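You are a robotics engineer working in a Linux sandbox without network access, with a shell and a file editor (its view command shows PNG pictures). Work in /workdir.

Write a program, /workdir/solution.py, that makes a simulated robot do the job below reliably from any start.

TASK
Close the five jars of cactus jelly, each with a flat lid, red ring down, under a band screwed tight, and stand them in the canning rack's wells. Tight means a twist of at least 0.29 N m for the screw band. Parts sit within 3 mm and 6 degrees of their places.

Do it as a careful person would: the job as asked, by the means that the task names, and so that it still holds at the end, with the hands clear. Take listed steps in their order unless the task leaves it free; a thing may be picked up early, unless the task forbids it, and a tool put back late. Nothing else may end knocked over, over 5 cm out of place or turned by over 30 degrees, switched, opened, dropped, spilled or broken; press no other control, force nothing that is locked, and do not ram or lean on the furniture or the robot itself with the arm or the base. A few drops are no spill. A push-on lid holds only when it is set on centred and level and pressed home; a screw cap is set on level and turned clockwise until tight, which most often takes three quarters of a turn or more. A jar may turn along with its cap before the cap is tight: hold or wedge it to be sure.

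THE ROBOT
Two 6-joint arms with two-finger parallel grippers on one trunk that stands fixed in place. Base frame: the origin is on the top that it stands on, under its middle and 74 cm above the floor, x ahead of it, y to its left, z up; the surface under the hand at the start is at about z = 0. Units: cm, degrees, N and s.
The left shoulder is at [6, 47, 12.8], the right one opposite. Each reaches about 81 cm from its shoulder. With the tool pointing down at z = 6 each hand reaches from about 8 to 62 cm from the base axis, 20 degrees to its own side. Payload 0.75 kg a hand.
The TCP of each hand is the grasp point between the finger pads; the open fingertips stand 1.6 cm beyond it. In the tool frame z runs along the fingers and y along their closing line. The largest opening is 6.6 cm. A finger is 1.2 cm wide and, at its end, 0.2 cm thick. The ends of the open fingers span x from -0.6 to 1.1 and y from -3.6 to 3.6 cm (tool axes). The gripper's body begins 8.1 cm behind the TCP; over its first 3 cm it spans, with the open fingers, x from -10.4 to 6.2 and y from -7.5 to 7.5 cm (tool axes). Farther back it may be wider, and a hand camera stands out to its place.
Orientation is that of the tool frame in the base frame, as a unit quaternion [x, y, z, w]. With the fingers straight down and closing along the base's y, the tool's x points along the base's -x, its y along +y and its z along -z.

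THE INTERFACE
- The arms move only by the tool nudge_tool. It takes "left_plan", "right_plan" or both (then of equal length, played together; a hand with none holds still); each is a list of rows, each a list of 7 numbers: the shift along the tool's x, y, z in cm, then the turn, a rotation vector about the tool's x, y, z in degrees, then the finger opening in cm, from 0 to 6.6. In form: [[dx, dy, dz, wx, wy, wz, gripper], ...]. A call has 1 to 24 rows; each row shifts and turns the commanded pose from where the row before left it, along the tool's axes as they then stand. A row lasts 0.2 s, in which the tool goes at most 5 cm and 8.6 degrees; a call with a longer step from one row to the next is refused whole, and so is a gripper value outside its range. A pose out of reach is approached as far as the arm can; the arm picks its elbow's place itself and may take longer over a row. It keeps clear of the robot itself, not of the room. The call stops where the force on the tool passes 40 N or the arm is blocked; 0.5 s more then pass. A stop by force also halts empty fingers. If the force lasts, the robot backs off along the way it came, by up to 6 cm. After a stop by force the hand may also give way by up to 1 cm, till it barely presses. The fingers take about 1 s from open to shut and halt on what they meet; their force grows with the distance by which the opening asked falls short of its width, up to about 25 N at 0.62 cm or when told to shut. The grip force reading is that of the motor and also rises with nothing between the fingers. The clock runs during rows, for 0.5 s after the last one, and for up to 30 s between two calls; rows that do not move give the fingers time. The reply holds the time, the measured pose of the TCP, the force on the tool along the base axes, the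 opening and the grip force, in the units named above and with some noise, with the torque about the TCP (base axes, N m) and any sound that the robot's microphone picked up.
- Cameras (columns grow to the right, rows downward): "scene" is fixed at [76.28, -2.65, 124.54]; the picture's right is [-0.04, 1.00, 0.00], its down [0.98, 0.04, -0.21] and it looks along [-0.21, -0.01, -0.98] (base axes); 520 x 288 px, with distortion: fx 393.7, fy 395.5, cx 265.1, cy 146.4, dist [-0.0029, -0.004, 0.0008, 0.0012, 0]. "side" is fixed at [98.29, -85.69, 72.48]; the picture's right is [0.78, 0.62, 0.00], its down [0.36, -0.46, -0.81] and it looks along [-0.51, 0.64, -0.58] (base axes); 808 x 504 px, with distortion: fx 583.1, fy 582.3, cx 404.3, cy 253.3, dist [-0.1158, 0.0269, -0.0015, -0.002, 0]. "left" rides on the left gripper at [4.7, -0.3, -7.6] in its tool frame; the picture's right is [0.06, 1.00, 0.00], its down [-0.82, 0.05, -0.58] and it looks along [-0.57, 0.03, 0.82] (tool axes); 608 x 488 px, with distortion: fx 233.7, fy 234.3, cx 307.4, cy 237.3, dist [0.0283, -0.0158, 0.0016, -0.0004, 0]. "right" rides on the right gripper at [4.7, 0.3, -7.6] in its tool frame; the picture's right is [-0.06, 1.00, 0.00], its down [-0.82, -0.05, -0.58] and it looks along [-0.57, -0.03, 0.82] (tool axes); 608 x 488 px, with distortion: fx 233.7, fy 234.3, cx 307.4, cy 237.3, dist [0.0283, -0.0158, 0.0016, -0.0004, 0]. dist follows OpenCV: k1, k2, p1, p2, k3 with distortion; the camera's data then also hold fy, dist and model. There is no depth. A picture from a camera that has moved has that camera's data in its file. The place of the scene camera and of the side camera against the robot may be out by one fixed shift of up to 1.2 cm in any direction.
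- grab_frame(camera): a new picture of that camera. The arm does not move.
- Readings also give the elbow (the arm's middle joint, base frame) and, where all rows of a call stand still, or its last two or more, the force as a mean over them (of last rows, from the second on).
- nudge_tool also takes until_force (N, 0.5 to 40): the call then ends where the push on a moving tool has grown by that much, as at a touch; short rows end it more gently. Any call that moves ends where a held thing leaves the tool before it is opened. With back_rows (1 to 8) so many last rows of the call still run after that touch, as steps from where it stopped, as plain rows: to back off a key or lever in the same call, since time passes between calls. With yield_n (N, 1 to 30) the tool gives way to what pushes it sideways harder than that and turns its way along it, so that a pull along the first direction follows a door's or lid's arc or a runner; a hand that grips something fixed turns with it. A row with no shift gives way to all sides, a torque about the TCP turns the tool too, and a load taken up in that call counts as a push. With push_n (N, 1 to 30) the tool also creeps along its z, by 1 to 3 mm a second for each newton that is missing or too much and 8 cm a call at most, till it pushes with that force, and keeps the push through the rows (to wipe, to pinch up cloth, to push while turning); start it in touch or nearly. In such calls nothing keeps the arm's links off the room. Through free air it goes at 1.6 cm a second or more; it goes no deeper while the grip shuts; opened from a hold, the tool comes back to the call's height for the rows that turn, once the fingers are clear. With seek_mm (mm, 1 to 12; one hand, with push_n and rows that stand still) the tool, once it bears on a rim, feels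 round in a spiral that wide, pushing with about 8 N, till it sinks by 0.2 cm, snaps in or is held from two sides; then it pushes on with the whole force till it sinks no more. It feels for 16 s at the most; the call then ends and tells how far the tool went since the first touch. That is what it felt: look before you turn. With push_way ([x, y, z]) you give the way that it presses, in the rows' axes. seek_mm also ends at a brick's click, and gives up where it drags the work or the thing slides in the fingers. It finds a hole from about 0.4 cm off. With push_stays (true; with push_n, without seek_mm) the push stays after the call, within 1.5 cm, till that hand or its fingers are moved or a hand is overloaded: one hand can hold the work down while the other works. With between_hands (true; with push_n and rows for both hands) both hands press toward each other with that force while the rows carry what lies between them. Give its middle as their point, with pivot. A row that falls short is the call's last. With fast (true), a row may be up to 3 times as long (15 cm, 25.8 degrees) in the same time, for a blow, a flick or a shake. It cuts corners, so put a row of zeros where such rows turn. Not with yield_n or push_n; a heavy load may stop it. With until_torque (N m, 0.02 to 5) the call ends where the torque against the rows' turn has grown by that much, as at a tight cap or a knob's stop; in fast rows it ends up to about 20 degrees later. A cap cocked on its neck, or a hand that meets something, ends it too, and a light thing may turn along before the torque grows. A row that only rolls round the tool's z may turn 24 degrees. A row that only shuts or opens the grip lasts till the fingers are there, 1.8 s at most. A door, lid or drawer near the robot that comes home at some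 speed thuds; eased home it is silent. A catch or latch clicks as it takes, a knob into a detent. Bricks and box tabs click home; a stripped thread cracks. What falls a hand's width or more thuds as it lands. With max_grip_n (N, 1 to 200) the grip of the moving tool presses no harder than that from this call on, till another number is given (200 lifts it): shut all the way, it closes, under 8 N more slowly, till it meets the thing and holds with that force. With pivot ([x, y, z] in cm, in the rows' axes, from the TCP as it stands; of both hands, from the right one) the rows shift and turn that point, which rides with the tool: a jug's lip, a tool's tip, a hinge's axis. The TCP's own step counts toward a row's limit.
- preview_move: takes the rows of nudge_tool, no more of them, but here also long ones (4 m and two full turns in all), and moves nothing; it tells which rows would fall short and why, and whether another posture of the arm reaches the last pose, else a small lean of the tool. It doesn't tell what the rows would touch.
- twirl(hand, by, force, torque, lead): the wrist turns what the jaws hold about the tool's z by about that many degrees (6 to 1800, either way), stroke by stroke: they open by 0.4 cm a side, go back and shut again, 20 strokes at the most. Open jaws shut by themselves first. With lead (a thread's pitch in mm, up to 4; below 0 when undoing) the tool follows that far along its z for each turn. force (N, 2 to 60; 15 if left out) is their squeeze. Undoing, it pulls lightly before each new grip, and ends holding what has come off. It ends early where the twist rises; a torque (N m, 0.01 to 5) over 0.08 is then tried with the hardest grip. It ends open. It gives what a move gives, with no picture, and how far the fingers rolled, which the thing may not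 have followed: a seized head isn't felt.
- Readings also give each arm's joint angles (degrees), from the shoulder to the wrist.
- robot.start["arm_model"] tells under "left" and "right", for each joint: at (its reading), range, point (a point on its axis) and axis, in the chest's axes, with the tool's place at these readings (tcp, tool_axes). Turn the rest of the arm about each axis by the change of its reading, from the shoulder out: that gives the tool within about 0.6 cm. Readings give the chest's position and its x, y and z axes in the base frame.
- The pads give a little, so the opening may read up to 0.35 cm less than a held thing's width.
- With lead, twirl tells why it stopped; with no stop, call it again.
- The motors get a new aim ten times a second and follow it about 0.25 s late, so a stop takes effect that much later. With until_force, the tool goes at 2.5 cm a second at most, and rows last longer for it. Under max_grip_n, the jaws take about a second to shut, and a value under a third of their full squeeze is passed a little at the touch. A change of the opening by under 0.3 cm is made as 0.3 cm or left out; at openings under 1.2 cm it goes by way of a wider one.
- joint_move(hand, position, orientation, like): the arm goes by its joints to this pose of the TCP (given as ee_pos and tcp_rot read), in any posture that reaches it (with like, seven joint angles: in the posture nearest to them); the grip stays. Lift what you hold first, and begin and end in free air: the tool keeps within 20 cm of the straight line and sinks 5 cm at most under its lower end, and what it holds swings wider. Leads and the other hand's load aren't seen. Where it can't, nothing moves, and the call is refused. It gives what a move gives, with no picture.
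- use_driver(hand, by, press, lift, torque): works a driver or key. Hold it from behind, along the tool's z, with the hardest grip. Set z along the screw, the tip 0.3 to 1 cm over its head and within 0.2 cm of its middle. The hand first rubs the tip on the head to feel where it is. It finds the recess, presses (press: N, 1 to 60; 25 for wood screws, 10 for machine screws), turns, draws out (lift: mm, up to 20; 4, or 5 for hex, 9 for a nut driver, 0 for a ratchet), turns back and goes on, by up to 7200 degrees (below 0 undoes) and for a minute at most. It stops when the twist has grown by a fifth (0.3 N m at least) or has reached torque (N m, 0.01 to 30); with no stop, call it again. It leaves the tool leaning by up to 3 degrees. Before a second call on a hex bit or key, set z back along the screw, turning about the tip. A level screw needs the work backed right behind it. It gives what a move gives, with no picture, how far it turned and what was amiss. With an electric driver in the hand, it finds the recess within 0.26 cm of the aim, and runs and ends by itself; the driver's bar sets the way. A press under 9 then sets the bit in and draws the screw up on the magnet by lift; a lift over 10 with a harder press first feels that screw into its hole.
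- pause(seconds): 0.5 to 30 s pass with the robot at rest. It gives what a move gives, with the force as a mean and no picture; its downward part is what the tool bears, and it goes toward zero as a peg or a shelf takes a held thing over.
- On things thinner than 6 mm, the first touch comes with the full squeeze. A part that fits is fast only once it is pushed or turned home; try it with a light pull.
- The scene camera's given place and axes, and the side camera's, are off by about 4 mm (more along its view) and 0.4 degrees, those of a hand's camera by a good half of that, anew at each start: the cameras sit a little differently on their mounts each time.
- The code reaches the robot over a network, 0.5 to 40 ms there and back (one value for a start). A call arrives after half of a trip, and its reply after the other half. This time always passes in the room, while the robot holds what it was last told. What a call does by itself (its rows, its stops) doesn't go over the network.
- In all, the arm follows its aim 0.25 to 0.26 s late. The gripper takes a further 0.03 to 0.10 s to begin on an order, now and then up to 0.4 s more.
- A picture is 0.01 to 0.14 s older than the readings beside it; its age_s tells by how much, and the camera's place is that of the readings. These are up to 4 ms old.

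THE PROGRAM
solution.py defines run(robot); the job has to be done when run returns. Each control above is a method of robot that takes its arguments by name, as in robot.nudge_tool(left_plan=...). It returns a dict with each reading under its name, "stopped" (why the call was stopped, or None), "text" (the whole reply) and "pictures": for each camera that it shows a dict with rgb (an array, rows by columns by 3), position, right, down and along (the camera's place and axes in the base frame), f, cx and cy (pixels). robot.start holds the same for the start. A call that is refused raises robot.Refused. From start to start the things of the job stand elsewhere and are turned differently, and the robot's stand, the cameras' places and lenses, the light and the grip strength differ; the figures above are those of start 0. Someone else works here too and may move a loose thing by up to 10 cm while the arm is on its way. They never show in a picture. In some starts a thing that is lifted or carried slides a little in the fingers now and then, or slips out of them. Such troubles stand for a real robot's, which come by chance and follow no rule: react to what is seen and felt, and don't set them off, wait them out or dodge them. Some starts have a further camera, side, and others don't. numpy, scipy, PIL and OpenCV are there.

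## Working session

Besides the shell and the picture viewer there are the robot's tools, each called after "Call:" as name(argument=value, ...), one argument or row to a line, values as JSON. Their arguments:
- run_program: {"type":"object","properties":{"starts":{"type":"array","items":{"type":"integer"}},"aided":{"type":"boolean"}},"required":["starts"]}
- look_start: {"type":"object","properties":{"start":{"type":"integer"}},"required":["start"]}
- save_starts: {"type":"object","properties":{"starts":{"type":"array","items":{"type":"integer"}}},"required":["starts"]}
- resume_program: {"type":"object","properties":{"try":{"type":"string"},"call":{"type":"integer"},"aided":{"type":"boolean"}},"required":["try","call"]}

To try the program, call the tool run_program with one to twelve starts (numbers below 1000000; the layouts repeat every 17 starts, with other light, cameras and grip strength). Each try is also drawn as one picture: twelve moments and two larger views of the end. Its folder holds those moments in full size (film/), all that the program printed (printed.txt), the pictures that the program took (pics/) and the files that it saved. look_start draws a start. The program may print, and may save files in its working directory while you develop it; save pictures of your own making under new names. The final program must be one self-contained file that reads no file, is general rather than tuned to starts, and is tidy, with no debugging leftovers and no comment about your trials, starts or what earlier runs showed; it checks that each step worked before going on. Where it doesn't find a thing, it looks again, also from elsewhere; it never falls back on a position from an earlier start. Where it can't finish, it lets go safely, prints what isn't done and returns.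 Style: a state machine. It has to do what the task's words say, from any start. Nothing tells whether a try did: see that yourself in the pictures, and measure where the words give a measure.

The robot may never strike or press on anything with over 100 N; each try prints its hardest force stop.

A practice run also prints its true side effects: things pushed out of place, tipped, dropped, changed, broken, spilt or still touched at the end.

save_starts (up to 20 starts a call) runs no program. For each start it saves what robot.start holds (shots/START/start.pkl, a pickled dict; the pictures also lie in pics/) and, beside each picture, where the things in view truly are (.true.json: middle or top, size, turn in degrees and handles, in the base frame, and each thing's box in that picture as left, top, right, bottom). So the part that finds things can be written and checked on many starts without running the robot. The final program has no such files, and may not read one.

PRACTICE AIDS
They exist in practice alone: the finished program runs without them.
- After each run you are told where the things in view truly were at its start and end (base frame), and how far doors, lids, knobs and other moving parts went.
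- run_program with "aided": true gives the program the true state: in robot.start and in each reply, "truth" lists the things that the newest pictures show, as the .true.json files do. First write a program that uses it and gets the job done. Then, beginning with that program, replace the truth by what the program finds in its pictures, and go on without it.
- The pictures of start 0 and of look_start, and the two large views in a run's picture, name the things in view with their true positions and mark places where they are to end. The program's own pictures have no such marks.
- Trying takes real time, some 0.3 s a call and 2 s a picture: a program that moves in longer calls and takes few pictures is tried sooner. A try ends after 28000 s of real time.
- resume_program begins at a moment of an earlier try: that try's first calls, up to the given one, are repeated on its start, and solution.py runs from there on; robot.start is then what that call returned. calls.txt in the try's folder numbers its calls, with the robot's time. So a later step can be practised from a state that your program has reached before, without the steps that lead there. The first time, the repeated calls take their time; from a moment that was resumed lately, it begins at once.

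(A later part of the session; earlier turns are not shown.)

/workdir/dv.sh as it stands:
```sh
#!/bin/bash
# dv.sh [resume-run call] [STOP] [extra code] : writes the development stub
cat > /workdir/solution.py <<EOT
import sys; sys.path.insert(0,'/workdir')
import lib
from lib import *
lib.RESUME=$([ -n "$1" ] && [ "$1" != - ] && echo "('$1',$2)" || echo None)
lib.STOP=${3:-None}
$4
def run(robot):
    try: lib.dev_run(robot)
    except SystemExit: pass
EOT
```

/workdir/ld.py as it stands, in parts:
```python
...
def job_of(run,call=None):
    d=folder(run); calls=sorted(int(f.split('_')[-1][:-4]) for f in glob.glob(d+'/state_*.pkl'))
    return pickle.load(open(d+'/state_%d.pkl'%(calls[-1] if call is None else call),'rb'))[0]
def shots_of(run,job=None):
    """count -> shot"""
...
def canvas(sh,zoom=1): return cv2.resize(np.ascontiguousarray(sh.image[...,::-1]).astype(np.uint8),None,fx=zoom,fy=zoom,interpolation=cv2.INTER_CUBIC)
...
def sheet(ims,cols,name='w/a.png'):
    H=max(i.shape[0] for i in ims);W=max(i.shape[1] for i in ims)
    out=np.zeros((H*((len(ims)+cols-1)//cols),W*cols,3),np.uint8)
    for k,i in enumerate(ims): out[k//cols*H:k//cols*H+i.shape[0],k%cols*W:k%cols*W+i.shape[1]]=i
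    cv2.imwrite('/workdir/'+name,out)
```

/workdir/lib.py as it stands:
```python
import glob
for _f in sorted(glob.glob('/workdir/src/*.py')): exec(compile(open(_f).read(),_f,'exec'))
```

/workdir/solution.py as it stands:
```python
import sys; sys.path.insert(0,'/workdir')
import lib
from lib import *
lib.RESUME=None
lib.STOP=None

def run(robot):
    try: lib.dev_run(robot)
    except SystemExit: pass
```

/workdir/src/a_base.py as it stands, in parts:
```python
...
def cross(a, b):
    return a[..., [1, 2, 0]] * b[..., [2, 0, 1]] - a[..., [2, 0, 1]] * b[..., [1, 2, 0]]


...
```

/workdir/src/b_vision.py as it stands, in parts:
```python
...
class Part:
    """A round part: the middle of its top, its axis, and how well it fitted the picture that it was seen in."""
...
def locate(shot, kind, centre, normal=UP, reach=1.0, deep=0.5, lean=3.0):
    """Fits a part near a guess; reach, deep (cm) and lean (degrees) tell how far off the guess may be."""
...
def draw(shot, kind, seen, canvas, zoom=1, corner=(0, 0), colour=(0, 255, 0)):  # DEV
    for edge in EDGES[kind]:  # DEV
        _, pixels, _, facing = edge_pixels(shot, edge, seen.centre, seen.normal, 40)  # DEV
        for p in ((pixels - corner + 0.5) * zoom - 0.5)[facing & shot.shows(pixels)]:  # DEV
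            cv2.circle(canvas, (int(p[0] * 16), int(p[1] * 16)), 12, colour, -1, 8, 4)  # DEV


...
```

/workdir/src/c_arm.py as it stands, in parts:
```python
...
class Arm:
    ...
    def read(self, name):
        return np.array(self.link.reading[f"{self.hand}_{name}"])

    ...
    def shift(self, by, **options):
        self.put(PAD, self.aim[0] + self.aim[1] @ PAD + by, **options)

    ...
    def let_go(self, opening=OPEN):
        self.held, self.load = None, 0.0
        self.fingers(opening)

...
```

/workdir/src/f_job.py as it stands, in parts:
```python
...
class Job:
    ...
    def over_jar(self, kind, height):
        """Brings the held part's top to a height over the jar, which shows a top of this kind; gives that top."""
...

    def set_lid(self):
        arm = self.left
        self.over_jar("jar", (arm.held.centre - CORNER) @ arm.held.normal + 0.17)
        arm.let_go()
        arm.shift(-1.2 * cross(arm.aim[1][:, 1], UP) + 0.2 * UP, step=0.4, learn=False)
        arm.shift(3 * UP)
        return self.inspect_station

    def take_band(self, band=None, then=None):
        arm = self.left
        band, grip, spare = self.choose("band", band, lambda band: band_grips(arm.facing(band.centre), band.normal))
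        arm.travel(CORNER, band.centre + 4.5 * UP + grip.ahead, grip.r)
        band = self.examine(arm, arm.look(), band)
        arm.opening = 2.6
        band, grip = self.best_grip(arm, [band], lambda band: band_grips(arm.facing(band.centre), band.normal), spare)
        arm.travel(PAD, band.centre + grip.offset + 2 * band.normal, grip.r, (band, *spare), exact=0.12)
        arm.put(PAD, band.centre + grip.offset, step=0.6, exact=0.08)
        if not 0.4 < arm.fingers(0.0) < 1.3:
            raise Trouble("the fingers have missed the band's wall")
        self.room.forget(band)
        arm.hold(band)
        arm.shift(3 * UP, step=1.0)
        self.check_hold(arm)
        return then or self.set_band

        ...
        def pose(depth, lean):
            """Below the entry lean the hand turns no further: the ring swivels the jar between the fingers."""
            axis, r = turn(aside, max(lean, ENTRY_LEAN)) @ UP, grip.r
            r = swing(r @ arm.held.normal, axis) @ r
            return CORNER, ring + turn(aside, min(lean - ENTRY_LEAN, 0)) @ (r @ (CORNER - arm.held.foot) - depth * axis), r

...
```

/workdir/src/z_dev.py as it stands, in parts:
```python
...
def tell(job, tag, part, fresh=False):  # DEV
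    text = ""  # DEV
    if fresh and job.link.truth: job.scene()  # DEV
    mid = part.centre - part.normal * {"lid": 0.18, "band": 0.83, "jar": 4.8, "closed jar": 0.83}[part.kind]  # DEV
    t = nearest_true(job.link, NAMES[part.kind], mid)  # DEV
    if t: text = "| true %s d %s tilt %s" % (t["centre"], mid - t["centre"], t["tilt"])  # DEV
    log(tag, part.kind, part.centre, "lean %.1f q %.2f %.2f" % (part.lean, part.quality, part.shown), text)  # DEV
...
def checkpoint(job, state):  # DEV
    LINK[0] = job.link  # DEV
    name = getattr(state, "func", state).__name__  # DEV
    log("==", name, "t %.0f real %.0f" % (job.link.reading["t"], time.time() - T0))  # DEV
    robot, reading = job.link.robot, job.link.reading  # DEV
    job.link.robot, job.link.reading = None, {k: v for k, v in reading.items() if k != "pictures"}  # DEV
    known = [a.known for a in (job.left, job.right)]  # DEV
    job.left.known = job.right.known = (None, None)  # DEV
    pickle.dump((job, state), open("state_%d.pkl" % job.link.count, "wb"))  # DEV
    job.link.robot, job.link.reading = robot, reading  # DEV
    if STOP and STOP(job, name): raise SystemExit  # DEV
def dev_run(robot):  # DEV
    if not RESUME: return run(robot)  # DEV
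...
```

Call:
run_program(
  starts=[3],
  aided=true,
)

```text
start 3: the program ran to its end; ended at 238 s after 159 calls; force stops 0; side effects: cj lid4 is still touched; picture: runs/055_start3/film.png
truly, at the start (base frame, cm): canning rack middle [52.1, -4.1, 1.9], turned 3.0 degrees; jelly jar middle [50.8, -49.0, 5.8], turned 145.0 degrees; flat lid middle [59.4, 18.0, 2.4], turned 93.0 degrees; jelly jar middle [61.6, -28.0, 5.8], turned 7.0 degrees; flat lid middle [58.8, 28.4, 2.4], turned 93.0 degrees; jelly jar middle [61.4, -47.4, 5.8], turned 71.0 degrees; flat lid middle [58.3, 38.8, 2.4], turned 93.0 degrees; jelly jar middle [34.2, -26.4, 5.8], turned 8.0 degrees; flat lid middle [57.7, 49.2, 2.4], turned 93.0 degrees; jelly jar middle [46.3, -23.2, 5.8], turned 15.0 degrees; flat lid middle [48.1, 22.6, 2.4], turned 93.0 degrees; screw band middle [37.4, 16.8, 1.8], turned 93.0 degrees; screw band middle [34.0, 27.2, 1.8], turned -111.0 degrees; screw band middle [36.3, 37.6, 1.8], turned 93.0 degrees; screw band middle [32.9, 47.8, 1.8], turned 4.0 degrees; screw band middle [47.0, 43.4, 1.8], turned 93.0 degrees
truly, at the end (base frame, cm): canning rack middle [52.1, -4.1, 1.9], turned 3.0 degrees; jelly jar middle [50.8, -49.0, 5.8], turned 145.0 degrees; flat lid middle [59.4, 18.0, 2.4], turned 93.0 degrees; jelly jar middle [61.6, -28.0, 5.8], turned 7.0 degrees; flat lid middle [58.8, 28.4, 2.4], turned 93.0 degrees; jelly jar middle [61.4, -47.4, 5.8], turned 71.0 degrees; flat lid middle [58.3, 38.8, 2.4], turned 93.0 degrees; jelly jar middle [34.2, -26.4, 5.8], turned 8.0 degrees; flat lid middle [57.7, 49.2, 2.4], turned 93.0 degrees; jelly jar middle [36.7, 16.7, 5.8], turned 40.0 degrees; flat lid middle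 [58.3, 28.3, 6.4], turned 103.0 degrees; screw band middle [44.5, 31.3, 1.8], turned 118.0 degrees; screw band middle [34.0, 27.2, 1.8], turned -111.0 degrees; screw band middle [36.3, 37.6, 1.8], turned 93.0 degrees; screw band middle [32.9, 47.8, 1.8], turned 4.0 degrees; screw band middle [47.0, 43.4, 1.8], turned 93.0 degrees
 0.57 | true [37.4, 17.1, 5.1] d [ 0.55  0.04 -0.  ] tilt 3
63 == put_band_aside t 125 real 120
69 == next_jar t 134 real 131
69 == take_lid t 134 real 131
72 examine lid [48.72 22.56  2.69] lean 0.5 q 0.72 1.00 | true [48.1, 22.6, 2.4] d [ 0.62 -0.04  0.11] tilt 0
77 examine lid [48.71 22.56  2.7 ] lean 0.4 q 0.75 1.00 | true [48.1, 22.6, 2.4] d [ 0.61 -0.04  0.12] tilt 0
82 hold lid q 0.76 0.95 moved [ 0.02 -0.07 -0.  ] 0.2 w 6.44 4.5 ahead/up [0.73 0.47]
82 hold lid [48.69 22.65  5.65] lean 0.2 q 0.76 0.95 | true [48.1, 22.7, 5.4] d [ 0.59 -0.05  0.07] tilt 0
82 == take_jar t 146 real 145
85 examine jar [ 46.61 -23.33  10.5 ] lean 1.1 q 0.84 1.00 | true [46.3, -23.2, 5.8] d [ 0.34 -0.05 -0.1 ] tilt 0
95 == bring_jar t 165 real 173
106 == inspect_station t 183 real 202
109 station shows jar off 0.90 rise 0.12 lean 0.5
109 top jar [37.16 16.64 10.72] lean 0.5 q 0.96 1.00 | true [36.7, 16.7, 5.8] d [ 0.44 -0.1   0.12] tilt 0
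109 == set_lid t 192 real 215
112 hold lid q 0.66 0.94 moved [ 0.05  0.1  -0.1 ] 0.3 w 6.44 3.7 ahead/up [0.74 0.47]
112 hold lid [38.38 15.83 14.29] lean 0.4 q 0.66 0.94 | true [37.8, 15.9, 14.0] d [ 0.58 -0.07  0.11] tilt 0
112 under it [ 0.04  0.03 -0.06] q 0.90 0.65
123 == inspect_station t 205 real 237
126 station shows jar off 0.03 rise -0.00 lean 0.6
126 top jar [37.19 16.64 10.72] lean 0.6 q 0.88 1.00 | true [36.7, 16.7, 5.8] d [ 0.44 -0.07  0.12] tilt 0
126 == take_lid t 207 real 242
129 examine lid [59.58 18.06  6.49] lean 2.0 q 0.42 0.95 | true [58.9, 18.2, 6.3] d [ 0.68 -0.14  0.01] tilt 0
134 examine lid [58.5  18.7   6.49] lean 1.0 q 0.72 0.94 | true [58.0, 18.8, 6.2] d [ 0.5  -0.1   0.11] tilt 1
138 hold lid q 0.69 0.94 moved [ 0.02 -0.03  0.02] 0.7 w 6.44 4.8 ahead/up [0.75 0.47]
138 hold lid [58.46 18.78  9.46] lean 1.0 q 0.69 0.94 | true [57.9, 18.9, 9.2] d [ 0.56 -0.12  0.08] tilt 0
138 == set_lid t 217 real 260
141 hold lid q 0.63 0.94 moved [-0.    0.15 -0.  ] 0.9 w 6.44 4.5 ahead/up [0.74 0.46]
141 hold lid [38.27 15.86 14.25] lean 1.8 q 0.63 0.94 | true [37.8, 15.9, 13.9] d [ 0.47 -0.04  0.17] tilt 2
141 under it [-0.    0.03  0.  ] q 0.91 0.63
153 == inspect_station t 232 real 286
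156 station shows jar off 0.03 rise -0.02 lean 0.5
156 top jar [37.18 16.67 10.7 ] lean 0.5 q 0.90 1.00 | true [36.7, 16.7, 5.8] d [ 0.44 -0.05  0.1 ] tilt 0
156 == take_lid t 234 real 291
159 examine lid [60.07 28.12 -0.23] lean 3.4 q 0.16 1.00 | true [58.8, 28.4, 2.4] d [ 1.26 -0.28 -2.81] tilt 0
Trouble: the lid is not where it was
```

```bash
cd /workdir && head -30 runs/055_start3/printed.txt; ls runs/055_start3/pics | tr '\n' ' '; sed -n 105,130p runs/055_start3/calls.txt | cut -c1-220; cat mont.py
```

```text
0 == survey t 0 real 0
26 calibrated left 59 [ 0.    0.59 -0.57 -2.93 -1.09 -0.67 -0.    0.    0.24 -0.15  0.13 -0.14  0.12 -0.02  0.01] [0.34 0.32 0.23 0.27 0.31] 5 22.5
50 calibrated right 30 [ 0.    0.29 -0.39 -2.21 -0.16  3.92  0.   -0.    0.08  0.    0.12  0.1  -0.14 -0.08  0.07] [0.13 0.27 0.27 0.11 0.07] 4 21.0
51 scene shift [-0.22 -1.18  0.  ] [52.38 -4.18  0.  ]
51    left -1.41 21.25
51    right 0.58 21.38
51 == choose_station t 109 real 104
51 station [37.4  15.77  1.  ] 15
51 == next_jar t 109 real 107
51 == take_band t 109 real 107
53 examine band [37.99 16.81  2.6 ] lean 1.9 q 0.60 1.00 | true [37.4, 16.8, 1.8] d [ 0.61  0.03 -0.03] tilt 0
63 hold band q 0.81 0.57 moved [-0.08  0.29  0.21] 2.0 w 0.83 33.3 ahead/up [-0.65  0.7 ]
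63 hold band [37.91 17.1   5.93] lean 3.9 q 0.81 0.57 | true [37.4, 17.1, 5.1] d [ 0.55  0.04 -0.  ] tilt 3
63 == put_band_aside t 125 real 120
69 == next_jar t 134 real 131
69 == take_lid t 134 real 131
72 examine lid [48.72 22.56  2.69] lean 0.5 q 0.72 1.00 | true [48.1, 22.6, 2.4] d [ 0.62 -0.04  0.11] tilt 0
77 examine lid [48.71 22.56  2.7 ] lean 0.4 q 0.75 1.00 | true [48.1, 22.6, 2.4] d [ 0.61 -0.04  0.12] tilt 0
82 hold lid q 0.76 0.95 moved [ 0.02 -0.07 -0.  ] 0.2 w 6.44 4.5 ahead/up [0.73 0.47]
82 hold lid [48.69 22.65  5.65] lean 0.2 q 0.76 0.95 | true [48.1, 22.7, 5.4] d [ 0.59 -0.05  0.07] tilt 0
82 == take_jar t 146 real 145
85 examine jar [ 46.61 -23.33  10.5 ] lean 1.1 q 0.84 1.00 | true [46.3, -23.2, 5.8] d [ 0.34 -0.05 -0.1 ] tilt 0
95 == bring_jar t 165 real 173
106 == inspect_station t 183 real 202
109 station shows jar off 0.90 rise 0.12 lean 0.5
109 top jar [37.16 16.64 10.72] lean 0.5 q 0.96 1.00 | true [36.7, 16.7, 5.8] d [ 0.44 -0.1   0.12] tilt 0
109 == set_lid t 192 real 215
112 hold lid q 0.66 0.94 moved [ 0.05  0.1  -0.1 ] 0.3 w 6.44 3.7 ahead/up [0.74 0.47]
112 hold lid [38.38 15.83 14.29] lean 0.4 q 0.66 0.94 | true [37.8, 15.9, 14.0] d [ 0.58 -0.07  0.11] tilt 0
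112 under it [ 0.04  0.03 -0.06] q 0.90 0.65
000_left.json 000_left.png 000_right.json 000_right.png 000_scene.json 000_scene.png 000_side.json 000_side.png 004_scene.json 004_scene.png 006_left.json 006_left.png 009_left.json 009_left.png 011_left.json 011_left.png 014_left.json 014_left.png 016_left.json 016_left.png 019_left.json 019_left.png 021_left.json 021_left.png 024_left.json 024_left.png 028_left.json 028_left.png 031_left.json 031_left.png 033_left.json 033_left.png 037_right.json 037_right.png 040_right.json 040_right.png 042_right.json 042_right.png 045_right.json 045_right.png 047_right.json 047_right.png 050_right.json 050_right.png 052_right.json 052_right.png 055_right.json 055_right.png 059_right.json 059_right.png 062_right.json 062_right.png 064_right.json 064_right.png 069_left.json 069_left.png 080_left.json 080_left.png 091_left.json 091_left.png 096_left.json 096_left.png 102_left.json 102_left.png 106_right.json 106_right.png 113_right.json 113_right.png 117_right.json 117_right.png 123_right.json 123_right.png 134_left.json 134_left.png 137_left.json 137_left.png 152_left.json 152_left.png 155_left.json 155_left.png 161_left.json 161_left.png 165_left.json 165_left.png 168_left.json 168_left.png 184_left.json 184_left.png 188_left.json 188_left.png 105 182.1 s nudge_tool
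106 183.4 s nudge_tool
107 188.2 s nudge_tool
108 191.7 s nudge_tool
109 191.7 s grab_frame
110 193.4 s nudge_tool
111 194.1 s nudge_tool
112 194.1 s grab_frame
113 195.6 s nudge_tool
114 196.3 s nudge_tool
115 197.0 s nudge_tool
116 197.8 s nudge_tool
117 198.5 s nudge_tool
118 199.2 s nudge_tool
119 200.6 s nudge_tool
120 201.3 s nudge_tool
121 202.0 s nudge_tool
122 203.6 s nudge_tool
123 204.7 s nudge_tool
124 205.4 s nudge_tool
125 207.2 s nudge_tool
126 207.2 s grab_frame
127 208.0 s nudge_tool
128 210.8 s nudge_tool
129 210.8 s grab_frame
130 211.7 s nudge_tool
import sys,glob,cv2,numpy as np
# mont.py run cols scale [crop=x0,y0,x1,y1] names...
run=sorted(glob.glob('/workdir/runs/%s*'%sys.argv[1]))[-1]; cols=int(sys.argv[2]); sc=float(sys.argv[3]); names=sys.argv[4:]
crop=None
if names and names[0].startswith('crop='): crop=list(map(int,names[0][5:].split(','))); names=names[1:]
fs=[]
for n in names or ['']:
    fs+=[f for f in sorted(glob.glob(run+'/pics/*%s*.png'%n)) if n or '/000_' not in f]
ims=[]
for f in fs:
    im=cv2.imread(f)
    if crop: im=im[crop[1]:crop[3],crop[0]:crop[2]]
    im=cv2.resize(im,None,fx=sc,fy=sc,interpolation=cv2.INTER_CUBIC if sc>1 else cv2.INTER_AREA)
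    cv2.putText(im,f.split('/')[-1][:-4],(3,14),0,0.5,(0,255,0),1); ims.append(im)
H=max(i.shape[0] for i in ims);W=max(i.shape[1] for i in ims)
out=np.zeros((H*((len(ims)+cols-1)//cols),W*cols,3),np.uint8)
for k,i in enumerate(ims): out[k//cols*H:k//cols*H+i.shape[0],k%cols*W:k%cols*W+i.shape[1]]=i
cv2.imwrite('/workdir/w/a.png',out); print(len(ims),out.shape)
```

```bash
cd /workdir && python mont.py 055 3 0.8 137_l 152_l 155_l 161_l 165_l 188_l
```

```text
6 (780, 1458, 3)
```

View /workdir/w/a.png

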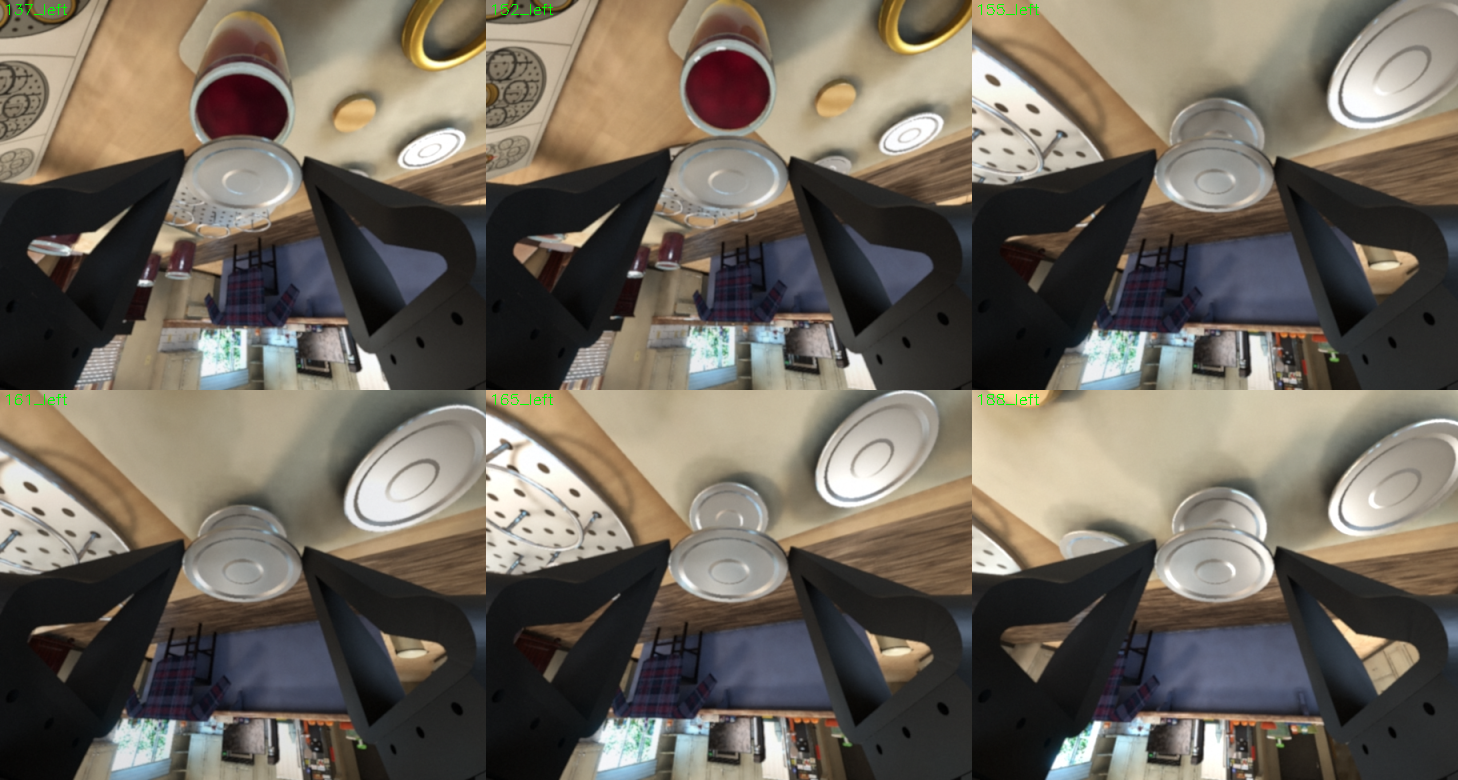

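```bash
cd /workdir && grep -h "hold lid q\|station shows" runs/04[4-9]*/printed.txt runs/05*/printed.txt | cut -c1-130 | head -50
```

```text
80 hold lid q 0.77 0.93 moved [ 0.27 -0.07  0.07] 0.2 w 6.37
108 station shows jar off 0.11 rise -0.15 lean 0.0
110 hold lid q 0.67 0.93 moved [ 0.15 -0.02 -0.09] 0.6 w 6.23
80 hold lid q 0.76 0.93 moved [ 0.23 -0.07  0.05] 0.1 w 6.35 8.3 ahead/up [0.73 0.74]
109 station shows jar off 0.12 rise -0.15 lean 0.1
112 hold lid q 0.70 0.93 moved [ 0.03  0.08 -0.07] 0.4 w 6.35 8.1 ahead/up [0.75 0.73]
125 station shows lid off 2.48 rise 0.39 lean 0.2
135 hold lid q 0.16 0.97 moved [ 0.02 -0.26 -1.03] 1.5 w 6.51 7.5 ahead/up [ 1.09 -0.35]
114 hold lid q 0.73 0.94 moved [ 0.17 -0.09  0.  ] 0.5 w 6.16 6.4 ahead/up [1.   0.76]
79 hold lid q 0.73 0.94 moved [ 0.06  0.02 -0.01] 0.6 w 6.46 4.7 ahead/up [0.63 0.38]
103 station shows jar off 0.16 rise -0.16 lean 0.2
106 hold lid q 0.75 0.94 moved [ 0.03  0.12 -0.01] 0.7 w 6.44 5.4 ahead/up [0.61 0.4 ]
115 station shows jar off 0.03 rise 0.03 lean 0.1
131 hold lid q 0.71 0.95 moved [ 0.13 -0.09 -0.1 ] 0.1 w 6.42 3.4 ahead/up [0.82 0.38]
133 hold lid q 0.72 0.95 moved [ 0.01  0.14 -0.05] 0.5 w 6.42 3.5 ahead/up [0.81 0.39]
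147 station shows lid off 0.05 rise 0.21 lean 0.3
174 station shows band off 0.11 rise 1.05 lean 1.0
221 station shows band off 0.10 rise 0.52 lean 0.3
268 station shows band off 0.85 rise 0.38 lean 0.4
82 hold lid q 0.76 0.95 moved [ 0.02 -0.07 -0.  ] 0.2 w 6.44 4.5 ahead/up [0.73 0.47]
109 station shows jar off 0.90 rise 0.12 lean 0.5
112 hold lid q 0.66 0.94 moved [ 0.05  0.1  -0.1 ] 0.3 w 6.44 3.7 ahead/up [0.74 0.47]
126 station shows jar off 0.03 rise -0.00 lean 0.6
138 hold lid q 0.69 0.94 moved [ 0.02 -0.03  0.02] 0.7 w 6.44 4.8 ahead/up [0.75 0.47]
141 hold lid q 0.63 0.94 moved [-0.    0.15 -0.  ] 0.9 w 6.44 4.5 ahead/up [0.74 0.46]
156 station shows jar off 0.03 rise -0.02 lean 0.5
```

```bash
cd /workdir && python - <<'E'
import re
s=open('src/f_job.py').read()
old=s[s.index("    def set_lid(self):"):s.index("    def take_band(self")]
new='''    def set_lid(self):
        """The lid may cling to the opened fingers, so they wipe it off on the jar's rim."""
        arm = self.left
        self.over_jar("jar", (arm.held.centre - CORNER) @ arm.held.normal + 0.17)
        arm.let_go()
        tell(self, "open", Part("lid", self.work.centre), True)  # DEV
        back = cross(UP, arm.aim[1][:, 1])
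        arm.shift(-0.5 * UP, step=0.2, learn=False)
        tell(self, "down", Part("lid", self.work.centre), True); log(arm.pose[0] + arm.pose[1] @ CORNER - self.work.centre, arm.read("contact_force"))  # DEV
        arm.shift(0.5 * back - 0.3 * UP, step=0.15, learn=False)
        tell(self, "diag", Part("lid", self.work.centre), True); log(arm.pose[0] + arm.pose[1] @ CORNER - self.work.centre, arm.read("contact_force"))  # DEV
        arm.shift(1.0 * back, step=0.4, learn=False)
        arm.shift(3.5 * UP)
        return self.inspect_station

'''
s=s.replace(old,new); open('src/f_job.py','w').write(s)
E
./dv.sh 055 109
```

```text
(no output)
```

Call:
resume_program(
  try="055_start3",
  call=109,
  aided=true,
)

```text
start 3: the program ran to its end; ended at 452 s after 185 calls; force stops 0; side effects: none; picture: runs/056_start3/film.png
truly, at the start (base frame, cm): canning rack middle [52.1, -4.1, 1.9], turned 3.0 degrees; jelly jar middle [50.8, -49.0, 5.8], turned 145.0 degrees; flat lid middle [59.4, 18.0, 2.4], turned 93.0 degrees; jelly jar middle [61.6, -28.0, 5.8], turned 7.0 degrees; flat lid middle [58.8, 28.4, 2.4], turned 93.0 degrees; jelly jar middle [61.4, -47.4, 5.8], turned 71.0 degrees; flat lid middle [58.3, 38.8, 2.4], turned 93.0 degrees; jelly jar middle [34.2, -26.4, 5.8], turned 8.0 degrees; flat lid middle [57.7, 49.2, 2.4], turned 93.0 degrees; jelly jar middle [46.3, -23.2, 5.8], turned 15.0 degrees; flat lid middle [48.1, 22.6, 2.4], turned 93.0 degrees; screw band middle [37.4, 16.8, 1.8], turned 93.0 degrees; screw band middle [34.0, 27.2, 1.8], turned -111.0 degrees; screw band middle [36.3, 37.6, 1.8], turned 93.0 degrees; screw band middle [32.9, 47.8, 1.8], turned 4.0 degrees; screw band middle [47.0, 43.4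, 1.8], turned 93.0 degrees
truly, at the end (base frame, cm): canning rack middle [52.1, -4.1, 1.9], turned 3.0 degrees; jelly jar middle [50.8, -49.0, 5.8], turned 145.0 degrees; flat lid middle [59.4, 18.0, 2.4], turned 93.0 degrees; jelly jar middle [61.4, -28.1, 5.8], turned 9.0 degrees; flat lid middle [58.8, 28.4, 2.4], turned 93.0 degrees; jelly jar middle [61.4, -47.4, 5.8], turned 71.0 degrees; flat lid middle [58.3, 38.8, 2.4], turned 93.0 degrees; jelly jar middle [34.2, -26.4, 5.8], turned 8.0 degrees; flat lid middle [57.7, 49.2, 2.4], turned 93.0 degrees; jelly jar middle [59.9, -1.1, 5.6], turned -43.0 degrees; flat lid middle [59.9, -1.2, 10.4], turned -6.0 degrees; screw band middle [44.6, 31.3, 1.8], turned 118.0 degrees; screw band middle [59.9, -1.1, 10.0], turned 56.0 degrees; screw band middle [36.3, 37.6, 1.8], turned 93.0 degrees; screw band middle [33.0, 47.8, 1.8], turned 4.0 degrees; screw band middle [47.0, 43.4, 1.8], turned 93.0 degrees
0.3  0.37 0.55 0.41 0.56 0.54 0.5  0.5  0.48]
239 == inspect_station t 373 real 484
242 station shows band off 0.06 rise 0.36 lean 0.8
242 top band [37.41 16.85 11.09] lean 0.8 q 0.74 1.00 | true [36.9, 16.9, 10.2] d [ 0.51 -0.06  0.06] tilt 0
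242 == take_closed_jar t 378 real 489
242 plan 0.05 0 left 55.0
244 well 0 [60.15 -1.16  3.65] moved [ 0.01 -0.01  0.  ] own [-0.03 -0.02 -0.  ] {0: np.float64(0.59), 3: np.float64(0.56), 4: np.float64(0.57)}
246 closed band [37.34 16.93 11.18] lean 1.3 q 0.70 1.00 | true [36.9, 16.9, 10.2] d [0.42 0.04 0.15] tilt 0
254 side [ 0.5  -0.25  0.02] [-0.02  0.01  1.  ] 0.4635416666666667 1.0
259 hold closed jar q 0.51 0.96 moved [ 0.15 -0.16 -0.29] 0.6 w 6.51 29.9 ahead/up [1.71 3.19]
259 hold closed jar [39.69 14.64 12.2 ] lean 17.5 q 0.51 0.96 | true [39.1, 14.8, 11.3] d [0.42 0.02 0.11] tilt 18
259 == stow t 402 real 520
263 hold closed jar q 0.45 0.96 moved [ 0.06  0.04 -0.1 ] 0.3 w 6.51 30.0 ahead/up [1.53 3.24]
263 hold closed jar [62.97 -3.69 17.22] lean 15.2 q 0.45 0.96 | true [62.6, -3.5, 16.5] d [ 0.21 -0.04 -0.08] tilt 16
267 hold closed jar q 0.46 0.96 moved [ 0.02  0.01 -0.15] 0.3 w 6.51 30.2 ahead/up [1.15 3.38]
267 hold closed jar [61.68 -2.39 15.  ] lean 9.1 q 0.46 0.96 | true [61.4, -2.3, 14.3] d [ 0.19  0.   -0.12] tilt 10
268 over closed jar [61.62 -2.39 15.14] lean 9.1 q 0.46 0.96 | true [61.4, -2.3, 14.3] d [0.13 0.   0.02] tilt 10
268 foot [ 0.38 -0.1   1.59]
270 in closed jar [61.2  -2.09 12.19] lean 10.1 q 0.46 0.96 | true [61.0, -2.0, 11.4] d [ 0.1   0.02 -0.03] tilt 11
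270 F [ 1.6 -0.5 -0.3]
273 down closed jar [60.48 -1.57 10.58] lean 10.0 q 0.46 0.96 | true [59.9, -1.1, 10.0] d [ 0.48 -0.36 -0.23] tilt 0
273 F [ 9.6 -9.7 -4.1]
276 == inspect_well t 425 real 558
279 in well 0 [ 0.02  0.02 -0.06] lean 1.4 q 0.68
279 stowed band [60.17 -1.14 10.76] lean 1.4 q 0.68 1.00 | true [59.9, -1.1, 10.0] d [ 0.25 -0.03 -0.07] tilt 0
279 == next_jar t 429 real 563
279 == take_jar t 429 real 563
282 examine jar [ 61.8  -28.19  10.51] lean 0.6 q 0.98 1.00 | true [61.6, -28.0, 5.8] d [ 0.24 -0.17 -0.09] tilt 0
  ! stop 294 ['right_ee_pos: [61.04, -29.06, 14.73]', 'right_contact_force: [0.4, -0.5, 0.9]', 'right_gripper_width: 5.59', 'right_elbow: [20.7, -42.31, 39.18]', "right joints allow a turn about the tool's z of: [180.0, -170.0]", 'stopped in row 4 (right hand): the held thing left the tool; the commanded pose is now the measured one'] 4
Trouble: stopped in row 4 (right hand): the held thing left the tool
```

```bash
cd /workdir && head -62 runs/056_start3/printed.txt | cut -c1-170; ls runs/056_start3/pics | tail -8 | tr '\n' ' '; tail -15 runs/056_start3/calls.txt
```

```text
109 == set_lid t 192 real 202
112 hold lid q 0.64 0.94 moved [ 0.04  0.09 -0.04] 0.2 w 6.44 4.7 ahead/up [0.74 0.47]
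112 hold lid [38.29 15.74 14.39] lean 0.4 q 0.64 0.94 | true [37.8, 15.8, 14.1] d [ 0.49 -0.06  0.11] tilt 1
112 under it [ 0.04  0.03 -0.02] q 0.90 0.66
120 open lid [37.16 16.64 10.72] lean 0.0 q 0.00 0.00 | true [36.7, 16.7, 11.0] d [ 0.46 -0.06 -0.46] tilt 0
122 down lid [37.16 16.64 10.72] lean 0.0 q 0.00 0.00 | true [36.7, 16.7, 10.6] d [ 0.46 -0.06 -0.06] tilt 0
122 [-0.53  0.51 -0.36] [-2.2  2.6  4.4]
124 diag lid [37.16 16.64 10.72] lean 0.0 q 0.00 0.00 | true [36.7, 16.7, 10.6] d [ 0.46 -0.06 -0.06] tilt 0
124 [-0.76  0.78 -0.64] [ 5.1 -5.4 -0.1]
126 == inspect_station t 207 real 229
128 station shows lid off 0.06 rise 0.19 lean 0.3
128 top lid [37.22 16.64 10.91] lean 0.3 q 0.85 1.00 | true [36.7, 16.7, 10.6] d [ 0.52 -0.06  0.13] tilt 0
128 == take_band t 208 real 231
131 examine band [34.71 27.31  2.81] lean 0.8 q 0.56 1.00 | true [34.0, 27.2, 1.8] d [0.7  0.1  0.18] tilt 0
136 hold band q 0.86 0.57 moved [-0.01  0.03 -0.01] 2.2 w 0.76 32.8 ahead/up [-0.53  0.25]
136 hold band [34.64 27.27  5.95] lean 1.3 q 0.86 0.57 | true [34.0, 27.3, 5.0] d [ 0.66 -0.01  0.12] tilt 0
136 == set_band t 219 real 243
141 hold band q 0.79 0.57 moved [0.02 0.11 0.06] 0.5 w 0.76 33.7 ahead/up [-0.55  0.25]
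141 hold band [38.12 15.71 14.85] lean 0.2 q 0.79 0.57 | true [37.6, 15.8, 13.9] d [ 0.52 -0.09  0.12] tilt 1
141 under it [0.03 0.02 0.22] q 0.67 0.33
150 == inspect_station t 234 real 264
153 station shows band off 0.05 rise 0.88 lean 1.2
153 top band [37.2  16.68 11.6 ] lean 1.2 q 0.58 1.00 | true [36.7, 16.7, 10.8] d [ 0.51 -0.01 -0.03] tilt 0
153 == tighten t 237 real 267
158 idle -0.019688200526002123 band [-0.04 -0.2   0.02] 0.6310160427807486
167   roll -162  8 e [ 0.08 -0.06  0.21] F [-2.2  1.7 11.7] T [ 0.23  0.15 -0.01] 
168   roll -162 18 e [ 0.07 -0.05  0.21] F [ 1.2 -1.5 17.9] T [0.28 0.19 0.  ] 
169   roll -132 18 e [-0.06 -0.1   0.2 ] F [ 1.6 -2.9 16. ] T [ 0.11  0.05 -0.12] 
170   roll -102 18 e [-0.19 -0.1   0.15] F [-0.3 -0.9 15.7] T [ 0.17  0.03 -0.14] 
171   roll  -92 28 e [-0.23 -0.08  0.13] F [-0.3 -1.4 29.7] T [-0.22 -0.03 -0.13] 
172   roll  -82 28 e [-0.28 -0.07  0.09] F [-0.6 -1.  28.6] T [-0.09 -0.07 -0.07] 
173   roll  -72 28 e [-0.31 -0.04  0.07] F [-6.8  3.2 26.4] T [ 0.18 -0.06 -0.12] 
174   roll  -62 28 e [-0.33 -0.01  0.06] F [-2.9  0.2 30.3] T [-0.07 -0.07 -0.09] 
175   roll  -52 28 e [-0.35  0.03  0.04] F [-4.6  1.8 29. ] T [-0.07 -0.04 -0.09] 
176   roll  -42 28 e [-0.35  0.06  0.03] F [-8.7  4.5 27.4] T [-0.09 -0.11 -0.1 ] 
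177   roll  -32 28 e [-0.35  0.1   0.02] F [-9.7  5.5 29.4] T [-0.12 -0.03 -0.14] 
178   roll  -22 28 e [-0.34  0.13 -0.  ] F [-11.9   8.1  28. ] T [-0.04 -0.07 -0.15] 
179   roll  -22  0 e [0.59 0.07 0.22] F [-5.1  3.  -0.5] T [-0.09  0.06 -0.05] 
180 twists [0.16 0.15 0.09 0.14 0.11 0.11 0.12 0.16 0.17]
180 == inspect_station t 278 real 331
183 station shows band off 0.07 rise 0.66 lean 0.5
183 top band [37.23 16.74 11.38] lean 0.5 q 0.66 1.00 | true [36.7, 16.8, 10.6] d [ 0.54 -0.05 -0.05] tilt 0
183 == tighten t 282 real 335
187 idle 0.06002526657201524 band [-0.02 -0.23  0.05] 0.6310160427807486
196   roll -162  8 e [ 0.1  -0.03  0.21] F [ 3.9 -4.5 15.2] T [ 0.23 -0.08  0.  ] 
197   roll -162 18 e [ 0.1  -0.02  0.21] F [ 0.8 -1.6 18.9] T [ 0.41  0.22 -0.01] 
198   roll -132 18 e [-0.04 -0.11  0.15] F [-2.   1.  17.1] T [ 0.15  0.2  -0.16] 
199   roll -102 18 e [-0.22 -0.1   0.12] F [ 2.3 -3.2 19.1] T [ 0.02 -0.02 -0.08] 
200   roll  -72 18 e [-0.31 -0.08  0.08] F [ 0.8 -2.8 21.1] T [-0.22  0.01 -0.11] 
201   roll  -42 18 e [-0.41  0.    0.04] F [-2.7  0.1 20.7] T [-0.14  0.03 -0.1 ] 
202   roll  -12 18 e [-0.42  0.11 -0.01] F [-1.1 -1.6 22.1] T [-0.22  0.17 -0.13] 
203   roll   18 18 e [-0.29  0.22 -0.05] F [-3.6  1.7 23.4] T [-0.2   0.12 -0.11] 
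204   roll   48 18 e [-0.14  0.28 -0.06] F [-2.8  1.4 23.2] T [-0.03  0.23 -0.12] 
205   roll   78 18 e [ 0.04  0.28 -0.08] F [-2.   0.7 24. ] T [ 0.07  0.14 -0.13] 
206   roll  108 18 e [ 0.15  0.23 -0.13] F [-4.3  5.4 19.5] T [-0.22  0.09 -0.1 ] 
207   roll  138 18 e [ 0.19  0.18 -0.19] F [-6.3  6.  18.2] T [-0.34  0.21 -0.09] 
208   roll  160 18 e [ 0.31  0.17 -0.24] F [-1.8  1.9 19.5] T [ 0.21  0.1  -0.34] 
209   roll  160  0 e [ 0.31 -0.17 -0.23] F [-2.6  2.4 -0.8] T [ 0.08 -0.09 -0.07] 
210 twists [0.28]
210 == inspect_station t 327 real 412
214 station shows band off 0.16 rise 0.36 lean 0.6
214 top band [37.37 16.82 11.08] lean 0.6 q 0.69 1.00 | true [36.8, 16.8, 10.2] d [0.57 0.01 0.05] tilt 0
311_scene.json 311_scene.png 317_left.json 317_left.png 320_right.json 320_right.png 330_right.json 330_right.png 280 433.8 s nudge_tool
281 437.4 s nudge_tool
282 437.4 s grab_frame
283 440.5 s nudge_tool
284 442.0 s nudge_tool
285 443.6 s nudge_tool
286 444.3 s nudge_tool
287 445.1 s nudge_tool
288 445.8 s nudge_tool
289 446.5 s nudge_tool
290 447.2 s nudge_tool
291 447.3 s grab_frame
292 449.0 s nudge_tool
293 450.0 s nudge_tool
294 452.0 s nudge_tool
```

View /workdir/runs/056_start3/film.png

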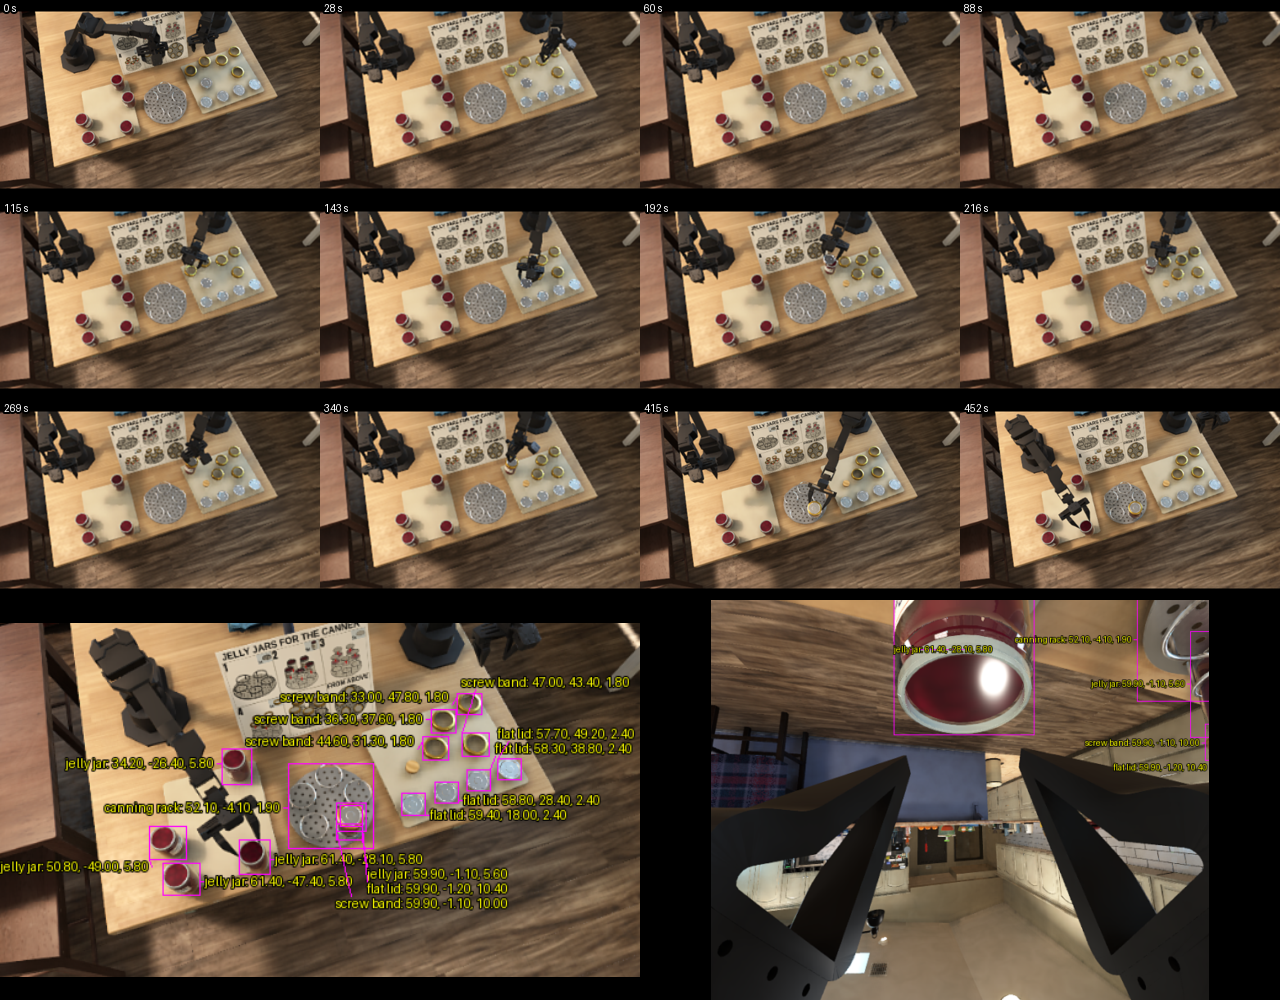

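```bash
cd /workdir && ./dv.sh 056 279 "lambda job,name: name=='inspect_station'" "lib.EDIT=lambda job: trace(job,job.right,'jar')" && sed -i 's/^    job.link.robot, job.link.reading = None, {k/    for a in (job.left, job.right): a.__dict__.pop("play", None) if job.link.count > 0 and a.__dict__.get("seen_once") else a.__dict__.update(seen_once="play" in a.__dict__)  # DEV\n&/' src/z_dev.py && python - <<'E'
s=open('/workdir/src/z_dev.py').read()
import re
s=s.replace('''    for a in (job.left, job.right): a.__dict__.pop("play", None) if job.link.count > 0 and a.__dict__.get("seen_once") else a.__dict__.update(seen_once="play" in a.__dict__)  # DEV
''','''    plays = [a.__dict__.pop("play", None) for a in (job.left, job.right)]  # DEV
''')
s=s.replace('''    job.link.robot, job.link.reading = robot, reading  # DEV
''','''    job.link.robot, job.link.reading = robot, reading  # DEV
    for a, play in zip((job.left, job.right), plays): a.__dict__.update({"play": play} if play else {})  # DEV
''')
open('/workdir/src/z_dev.py','w').write(s)
E
cat solution.py
```

```text
import sys; sys.path.insert(0,'/workdir')
import lib
from lib import *
lib.RESUME=('056',279)
lib.STOP=lambda job,name: name=='inspect_station'
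lib.EDIT=lambda job: trace(job,job.right,'jar')
def run(robot):
    try: lib.dev_run(robot)
    except SystemExit: pass
```

Call:
resume_program(
  try="056_start3",
  call=279,
  aided=true,
)

```text
start 3: the program ran to its end; ended at 472 s after 49 calls; force stops 0; side effects: none; picture: runs/057_start3/film.png
truly, at the start (base frame, cm): canning rack middle [52.1, -4.1, 1.9], turned 3.0 degrees; jelly jar middle [50.8, -49.0, 5.8], turned 145.0 degrees; flat lid middle [59.4, 18.0, 2.4], turned 93.0 degrees; jelly jar middle [61.6, -28.0, 5.8], turned 7.0 degrees; flat lid middle [58.8, 28.4, 2.4], turned 93.0 degrees; jelly jar middle [61.4, -47.4, 5.8], turned 71.0 degrees; flat lid middle [58.3, 38.8, 2.4], turned 93.0 degrees; jelly jar middle [34.2, -26.4, 5.8], turned 8.0 degrees; flat lid middle [57.7, 49.2, 2.4], turned 93.0 degrees; jelly jar middle [46.3, -23.2, 5.8], turned 15.0 degrees; flat lid middle [48.1, 22.6, 2.4], turned 93.0 degrees; screw band middle [37.4, 16.8, 1.8], turned 93.0 degrees; screw band middle [34.0, 27.2, 1.8], turned -111.0 degrees; screw band middle [36.3, 37.6, 1.8], turned 93.0 degrees; screw band middle [32.9, 47.8, 1.8], turned 4.0 degrees; screw band middle [47.0, 43.4, 1.8], turned 93.0 degrees
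truly, at the end (base frame, cm): canning rack middle [52.1, -4.1, 1.9], turned 3.0 degrees; jelly jar middle [50.8, -49.0, 5.8], turned 145.0 degrees; flat lid middle [59.4, 18.0, 2.4], turned 93.0 degrees; jelly jar middle [37.3, 16.1, 5.8], turned 74.0 degrees; flat lid middle [58.8, 28.4, 2.4], turned 93.0 degrees; jelly jar middle [61.4, -47.4, 5.8], turned 71.0 degrees; flat lid middle [58.3, 38.8, 2.4], turned 93.0 degrees; jelly jar middle [34.2, -26.4, 5.8], turned 8.0 degrees; flat lid middle [57.7, 49.2, 2.4], turned 93.0 degrees; jelly jar middle [59.9, -1.1, 5.6], turned -43.0 degrees; flat lid middle [59.9, -1.2, 10.4], turned -6.0 degrees; screw band middle [44.6, 31.3, 1.8], turned 118.0 degrees; screw band middle [59.9, -1.1, 10.0], turned 56.0 degrees; screw band middle [36.3, 37.6, 1.8], turned 93.0 degrees; screw band middle [33.0, 47.8, 1.8], turned 4.0 degrees; screw band middle [47.0, 43.4, 1.8], turned 93.0 degrees
279 == take_jar t 429 real 341
282    ~ corner [ 61.49 -27.56  18.22] F [-10.8  -4.   -4.3] w 6.6 0.1 rows 14 ([61.6, -28.0, 5.8], 0)
283 examine jar [ 61.8  -28.16  10.53] lean 0.5 q 0.97 1.00 | true [61.6, -28.0, 5.8] d [ 0.24 -0.15 -0.07] tilt 0
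285    ~ corner [ 59.14 -28.65  14.04] F [ 9.4  3.1 -0.3] w 6.6 0.1 rows 12 ([61.6, -28.0, 5.8], 0)
287    ~ corner [ 59.22 -28.83  12.37] F [ 0.3 -0.1  2.8] w 6.6 0.0 rows 5 ([61.6, -28.0, 5.8], 0)
289    ~ corner [ 60.41 -28.37   9.84] F [-5.3 -0.1  1.5] w 6.6 0.1 rows 5 ([61.6, -28.0, 5.8], 0)
291    ~ corner [ 60.04 -28.72   9.23] F [ 4.4  0.1 -0.4] w 6.6 0.0 rows 1 ([61.6, -28.0, 5.8], 0)
293    ~ corner [ 60.17 -28.61   9.39] F [-1.3  0.3 -0.9] w 6.6 0.2 rows 1 ([61.6, -28.0, 5.8], 0)
295    ~ corner [ 60.18 -28.61   9.41] F [-1.4  0.8 -1.2] w 6.6 0.1 rows 1 ([61.6, -28.0, 5.8], 0)
297    ~ corner [ 60.27 -28.55   9.52] F [2.9 1.5 0.3] w 6.6 0.1 rows 1 ([61.6, -28.0, 5.8], 0)
299    ~ corner [ 60.27 -28.57   9.51] F [ 1.7  0.2 -1.4] w 6.6 0.0 rows 1 ([61.6, -28.0, 5.8], 0)
302    ~ corner [ 62.17 -28.11   9.53] F [-8.3 -3.9 -0.1] w 6.6 0.1 rows 5 ([61.7, -28.0, 5.8], 0)
304    ~ corner [ 62.19 -28.07   9.55] F [-8.9 -1.5  1.1] w 6.49 29.5 rows 1 ([61.7, -28.0, 5.8], 0)
306    ~ corner [ 62.07 -28.19  12.38] F [ 1.2  0.4 -9.4] w 6.49 29.5 rows 4 ([61.5, -28.1, 8.6], 0)
307 == bring_jar t 452 real 372
309    ~ corner [ 62.07 -28.42  21.97] F [ 0.8  0.6 -9.1] w 6.49 29.5 rows 9 ([61.5, -28.3, 18.2], 0)
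311    ~ corner [54.7  -4.91 22.64] F [-11.2  -8.9  -8.2] w 6.49 29.8 rows 16 ([54.1, -5.0, 18.8], 2)
313    ~ corner [36.32 13.59 22.29] F [-2.6 -2.4 -3.2] w 6.49 29.6 rows 16 ([36.0, 13.6, 18.3], 1)
315    ~ corner [37.5  16.1  12.59] F [ 0.9  1.9 -0.4] w 6.49 29.5 rows 9 ([37.2, 16.0, 8.5], 0)
318    ~ corner [37.41 16.16 10.3 ] F [ 1.   0.5 -0.5] w 6.49 29.4 rows 4 ([37.1, 16.1, 6.2], 0)
320    ~ corner [37.59 16.22  9.88] F [1.7 0.7 3.3] w 6.49 29.9 rows 5 ([37.3, 16.1, 5.8], 0)
322    ~ corner [37.61 16.21  9.88] F [ 6.9 11.   3.4] w 6.49 29.7 rows 1 ([37.3, 16.1, 5.8], 0)
324    ~ corner [37.62 16.19  9.78] F [5.8 8.7 1.9] w 6.6 0.0 rows 1 ([37.3, 16.1, 5.8], 0)
326    ~ corner [37.22 13.83  9.59] F [ 8.  13.  -0.3] w 6.6 0.0 rows 6 ([37.3, 16.1, 5.8], 0)
328    ~ corner [36.82 10.74 12.57] F [ 6.3 11.4 -0.8] w 6.6 0.1 rows 4 ([37.3, 16.1, 5.8], 0)
328 == inspect_station t 472 real 405
```

```bash
cd /workdir && cat > t17.py <<'E'
from ld import *
job=job_of('057'); S=shots_of('057',job); print(list(S))
ims=[]
guess={300:[61.8,-28.16,10.53],307:[61.65,-28.25,13.35],316:[37.5,16.0,13.3]}
for c,g in guess.items():
    sh=S[c]; t=time.time(); f=locate(sh,'jar',g,UP,1.2,0.8,6.0); print(c,f.centre,f.normal,f.quality,f.shown,time.time()-t)
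    im=canvas(sh,1); draw(sh,'jar',f,im); ims.append(im)
sheet(ims,3)
E
python t17.py
```

```text
[283, 300, 307, 316]
300 [ 61.97 -28.12  10.47] [-0.  0.  1.] 0.6951219512195121 1.0 0.047760963439941406
307 [ 61.97 -28.25  13.29] [ 0.01 -0.    1.  ] 0.7876712328767124 0.8902439024390244 0.04946160316467285
316 [37.61 16.   13.49] [ 0. -0.  1.] 0.678082191780822 0.8848484848484849 0.04932141304016113
```

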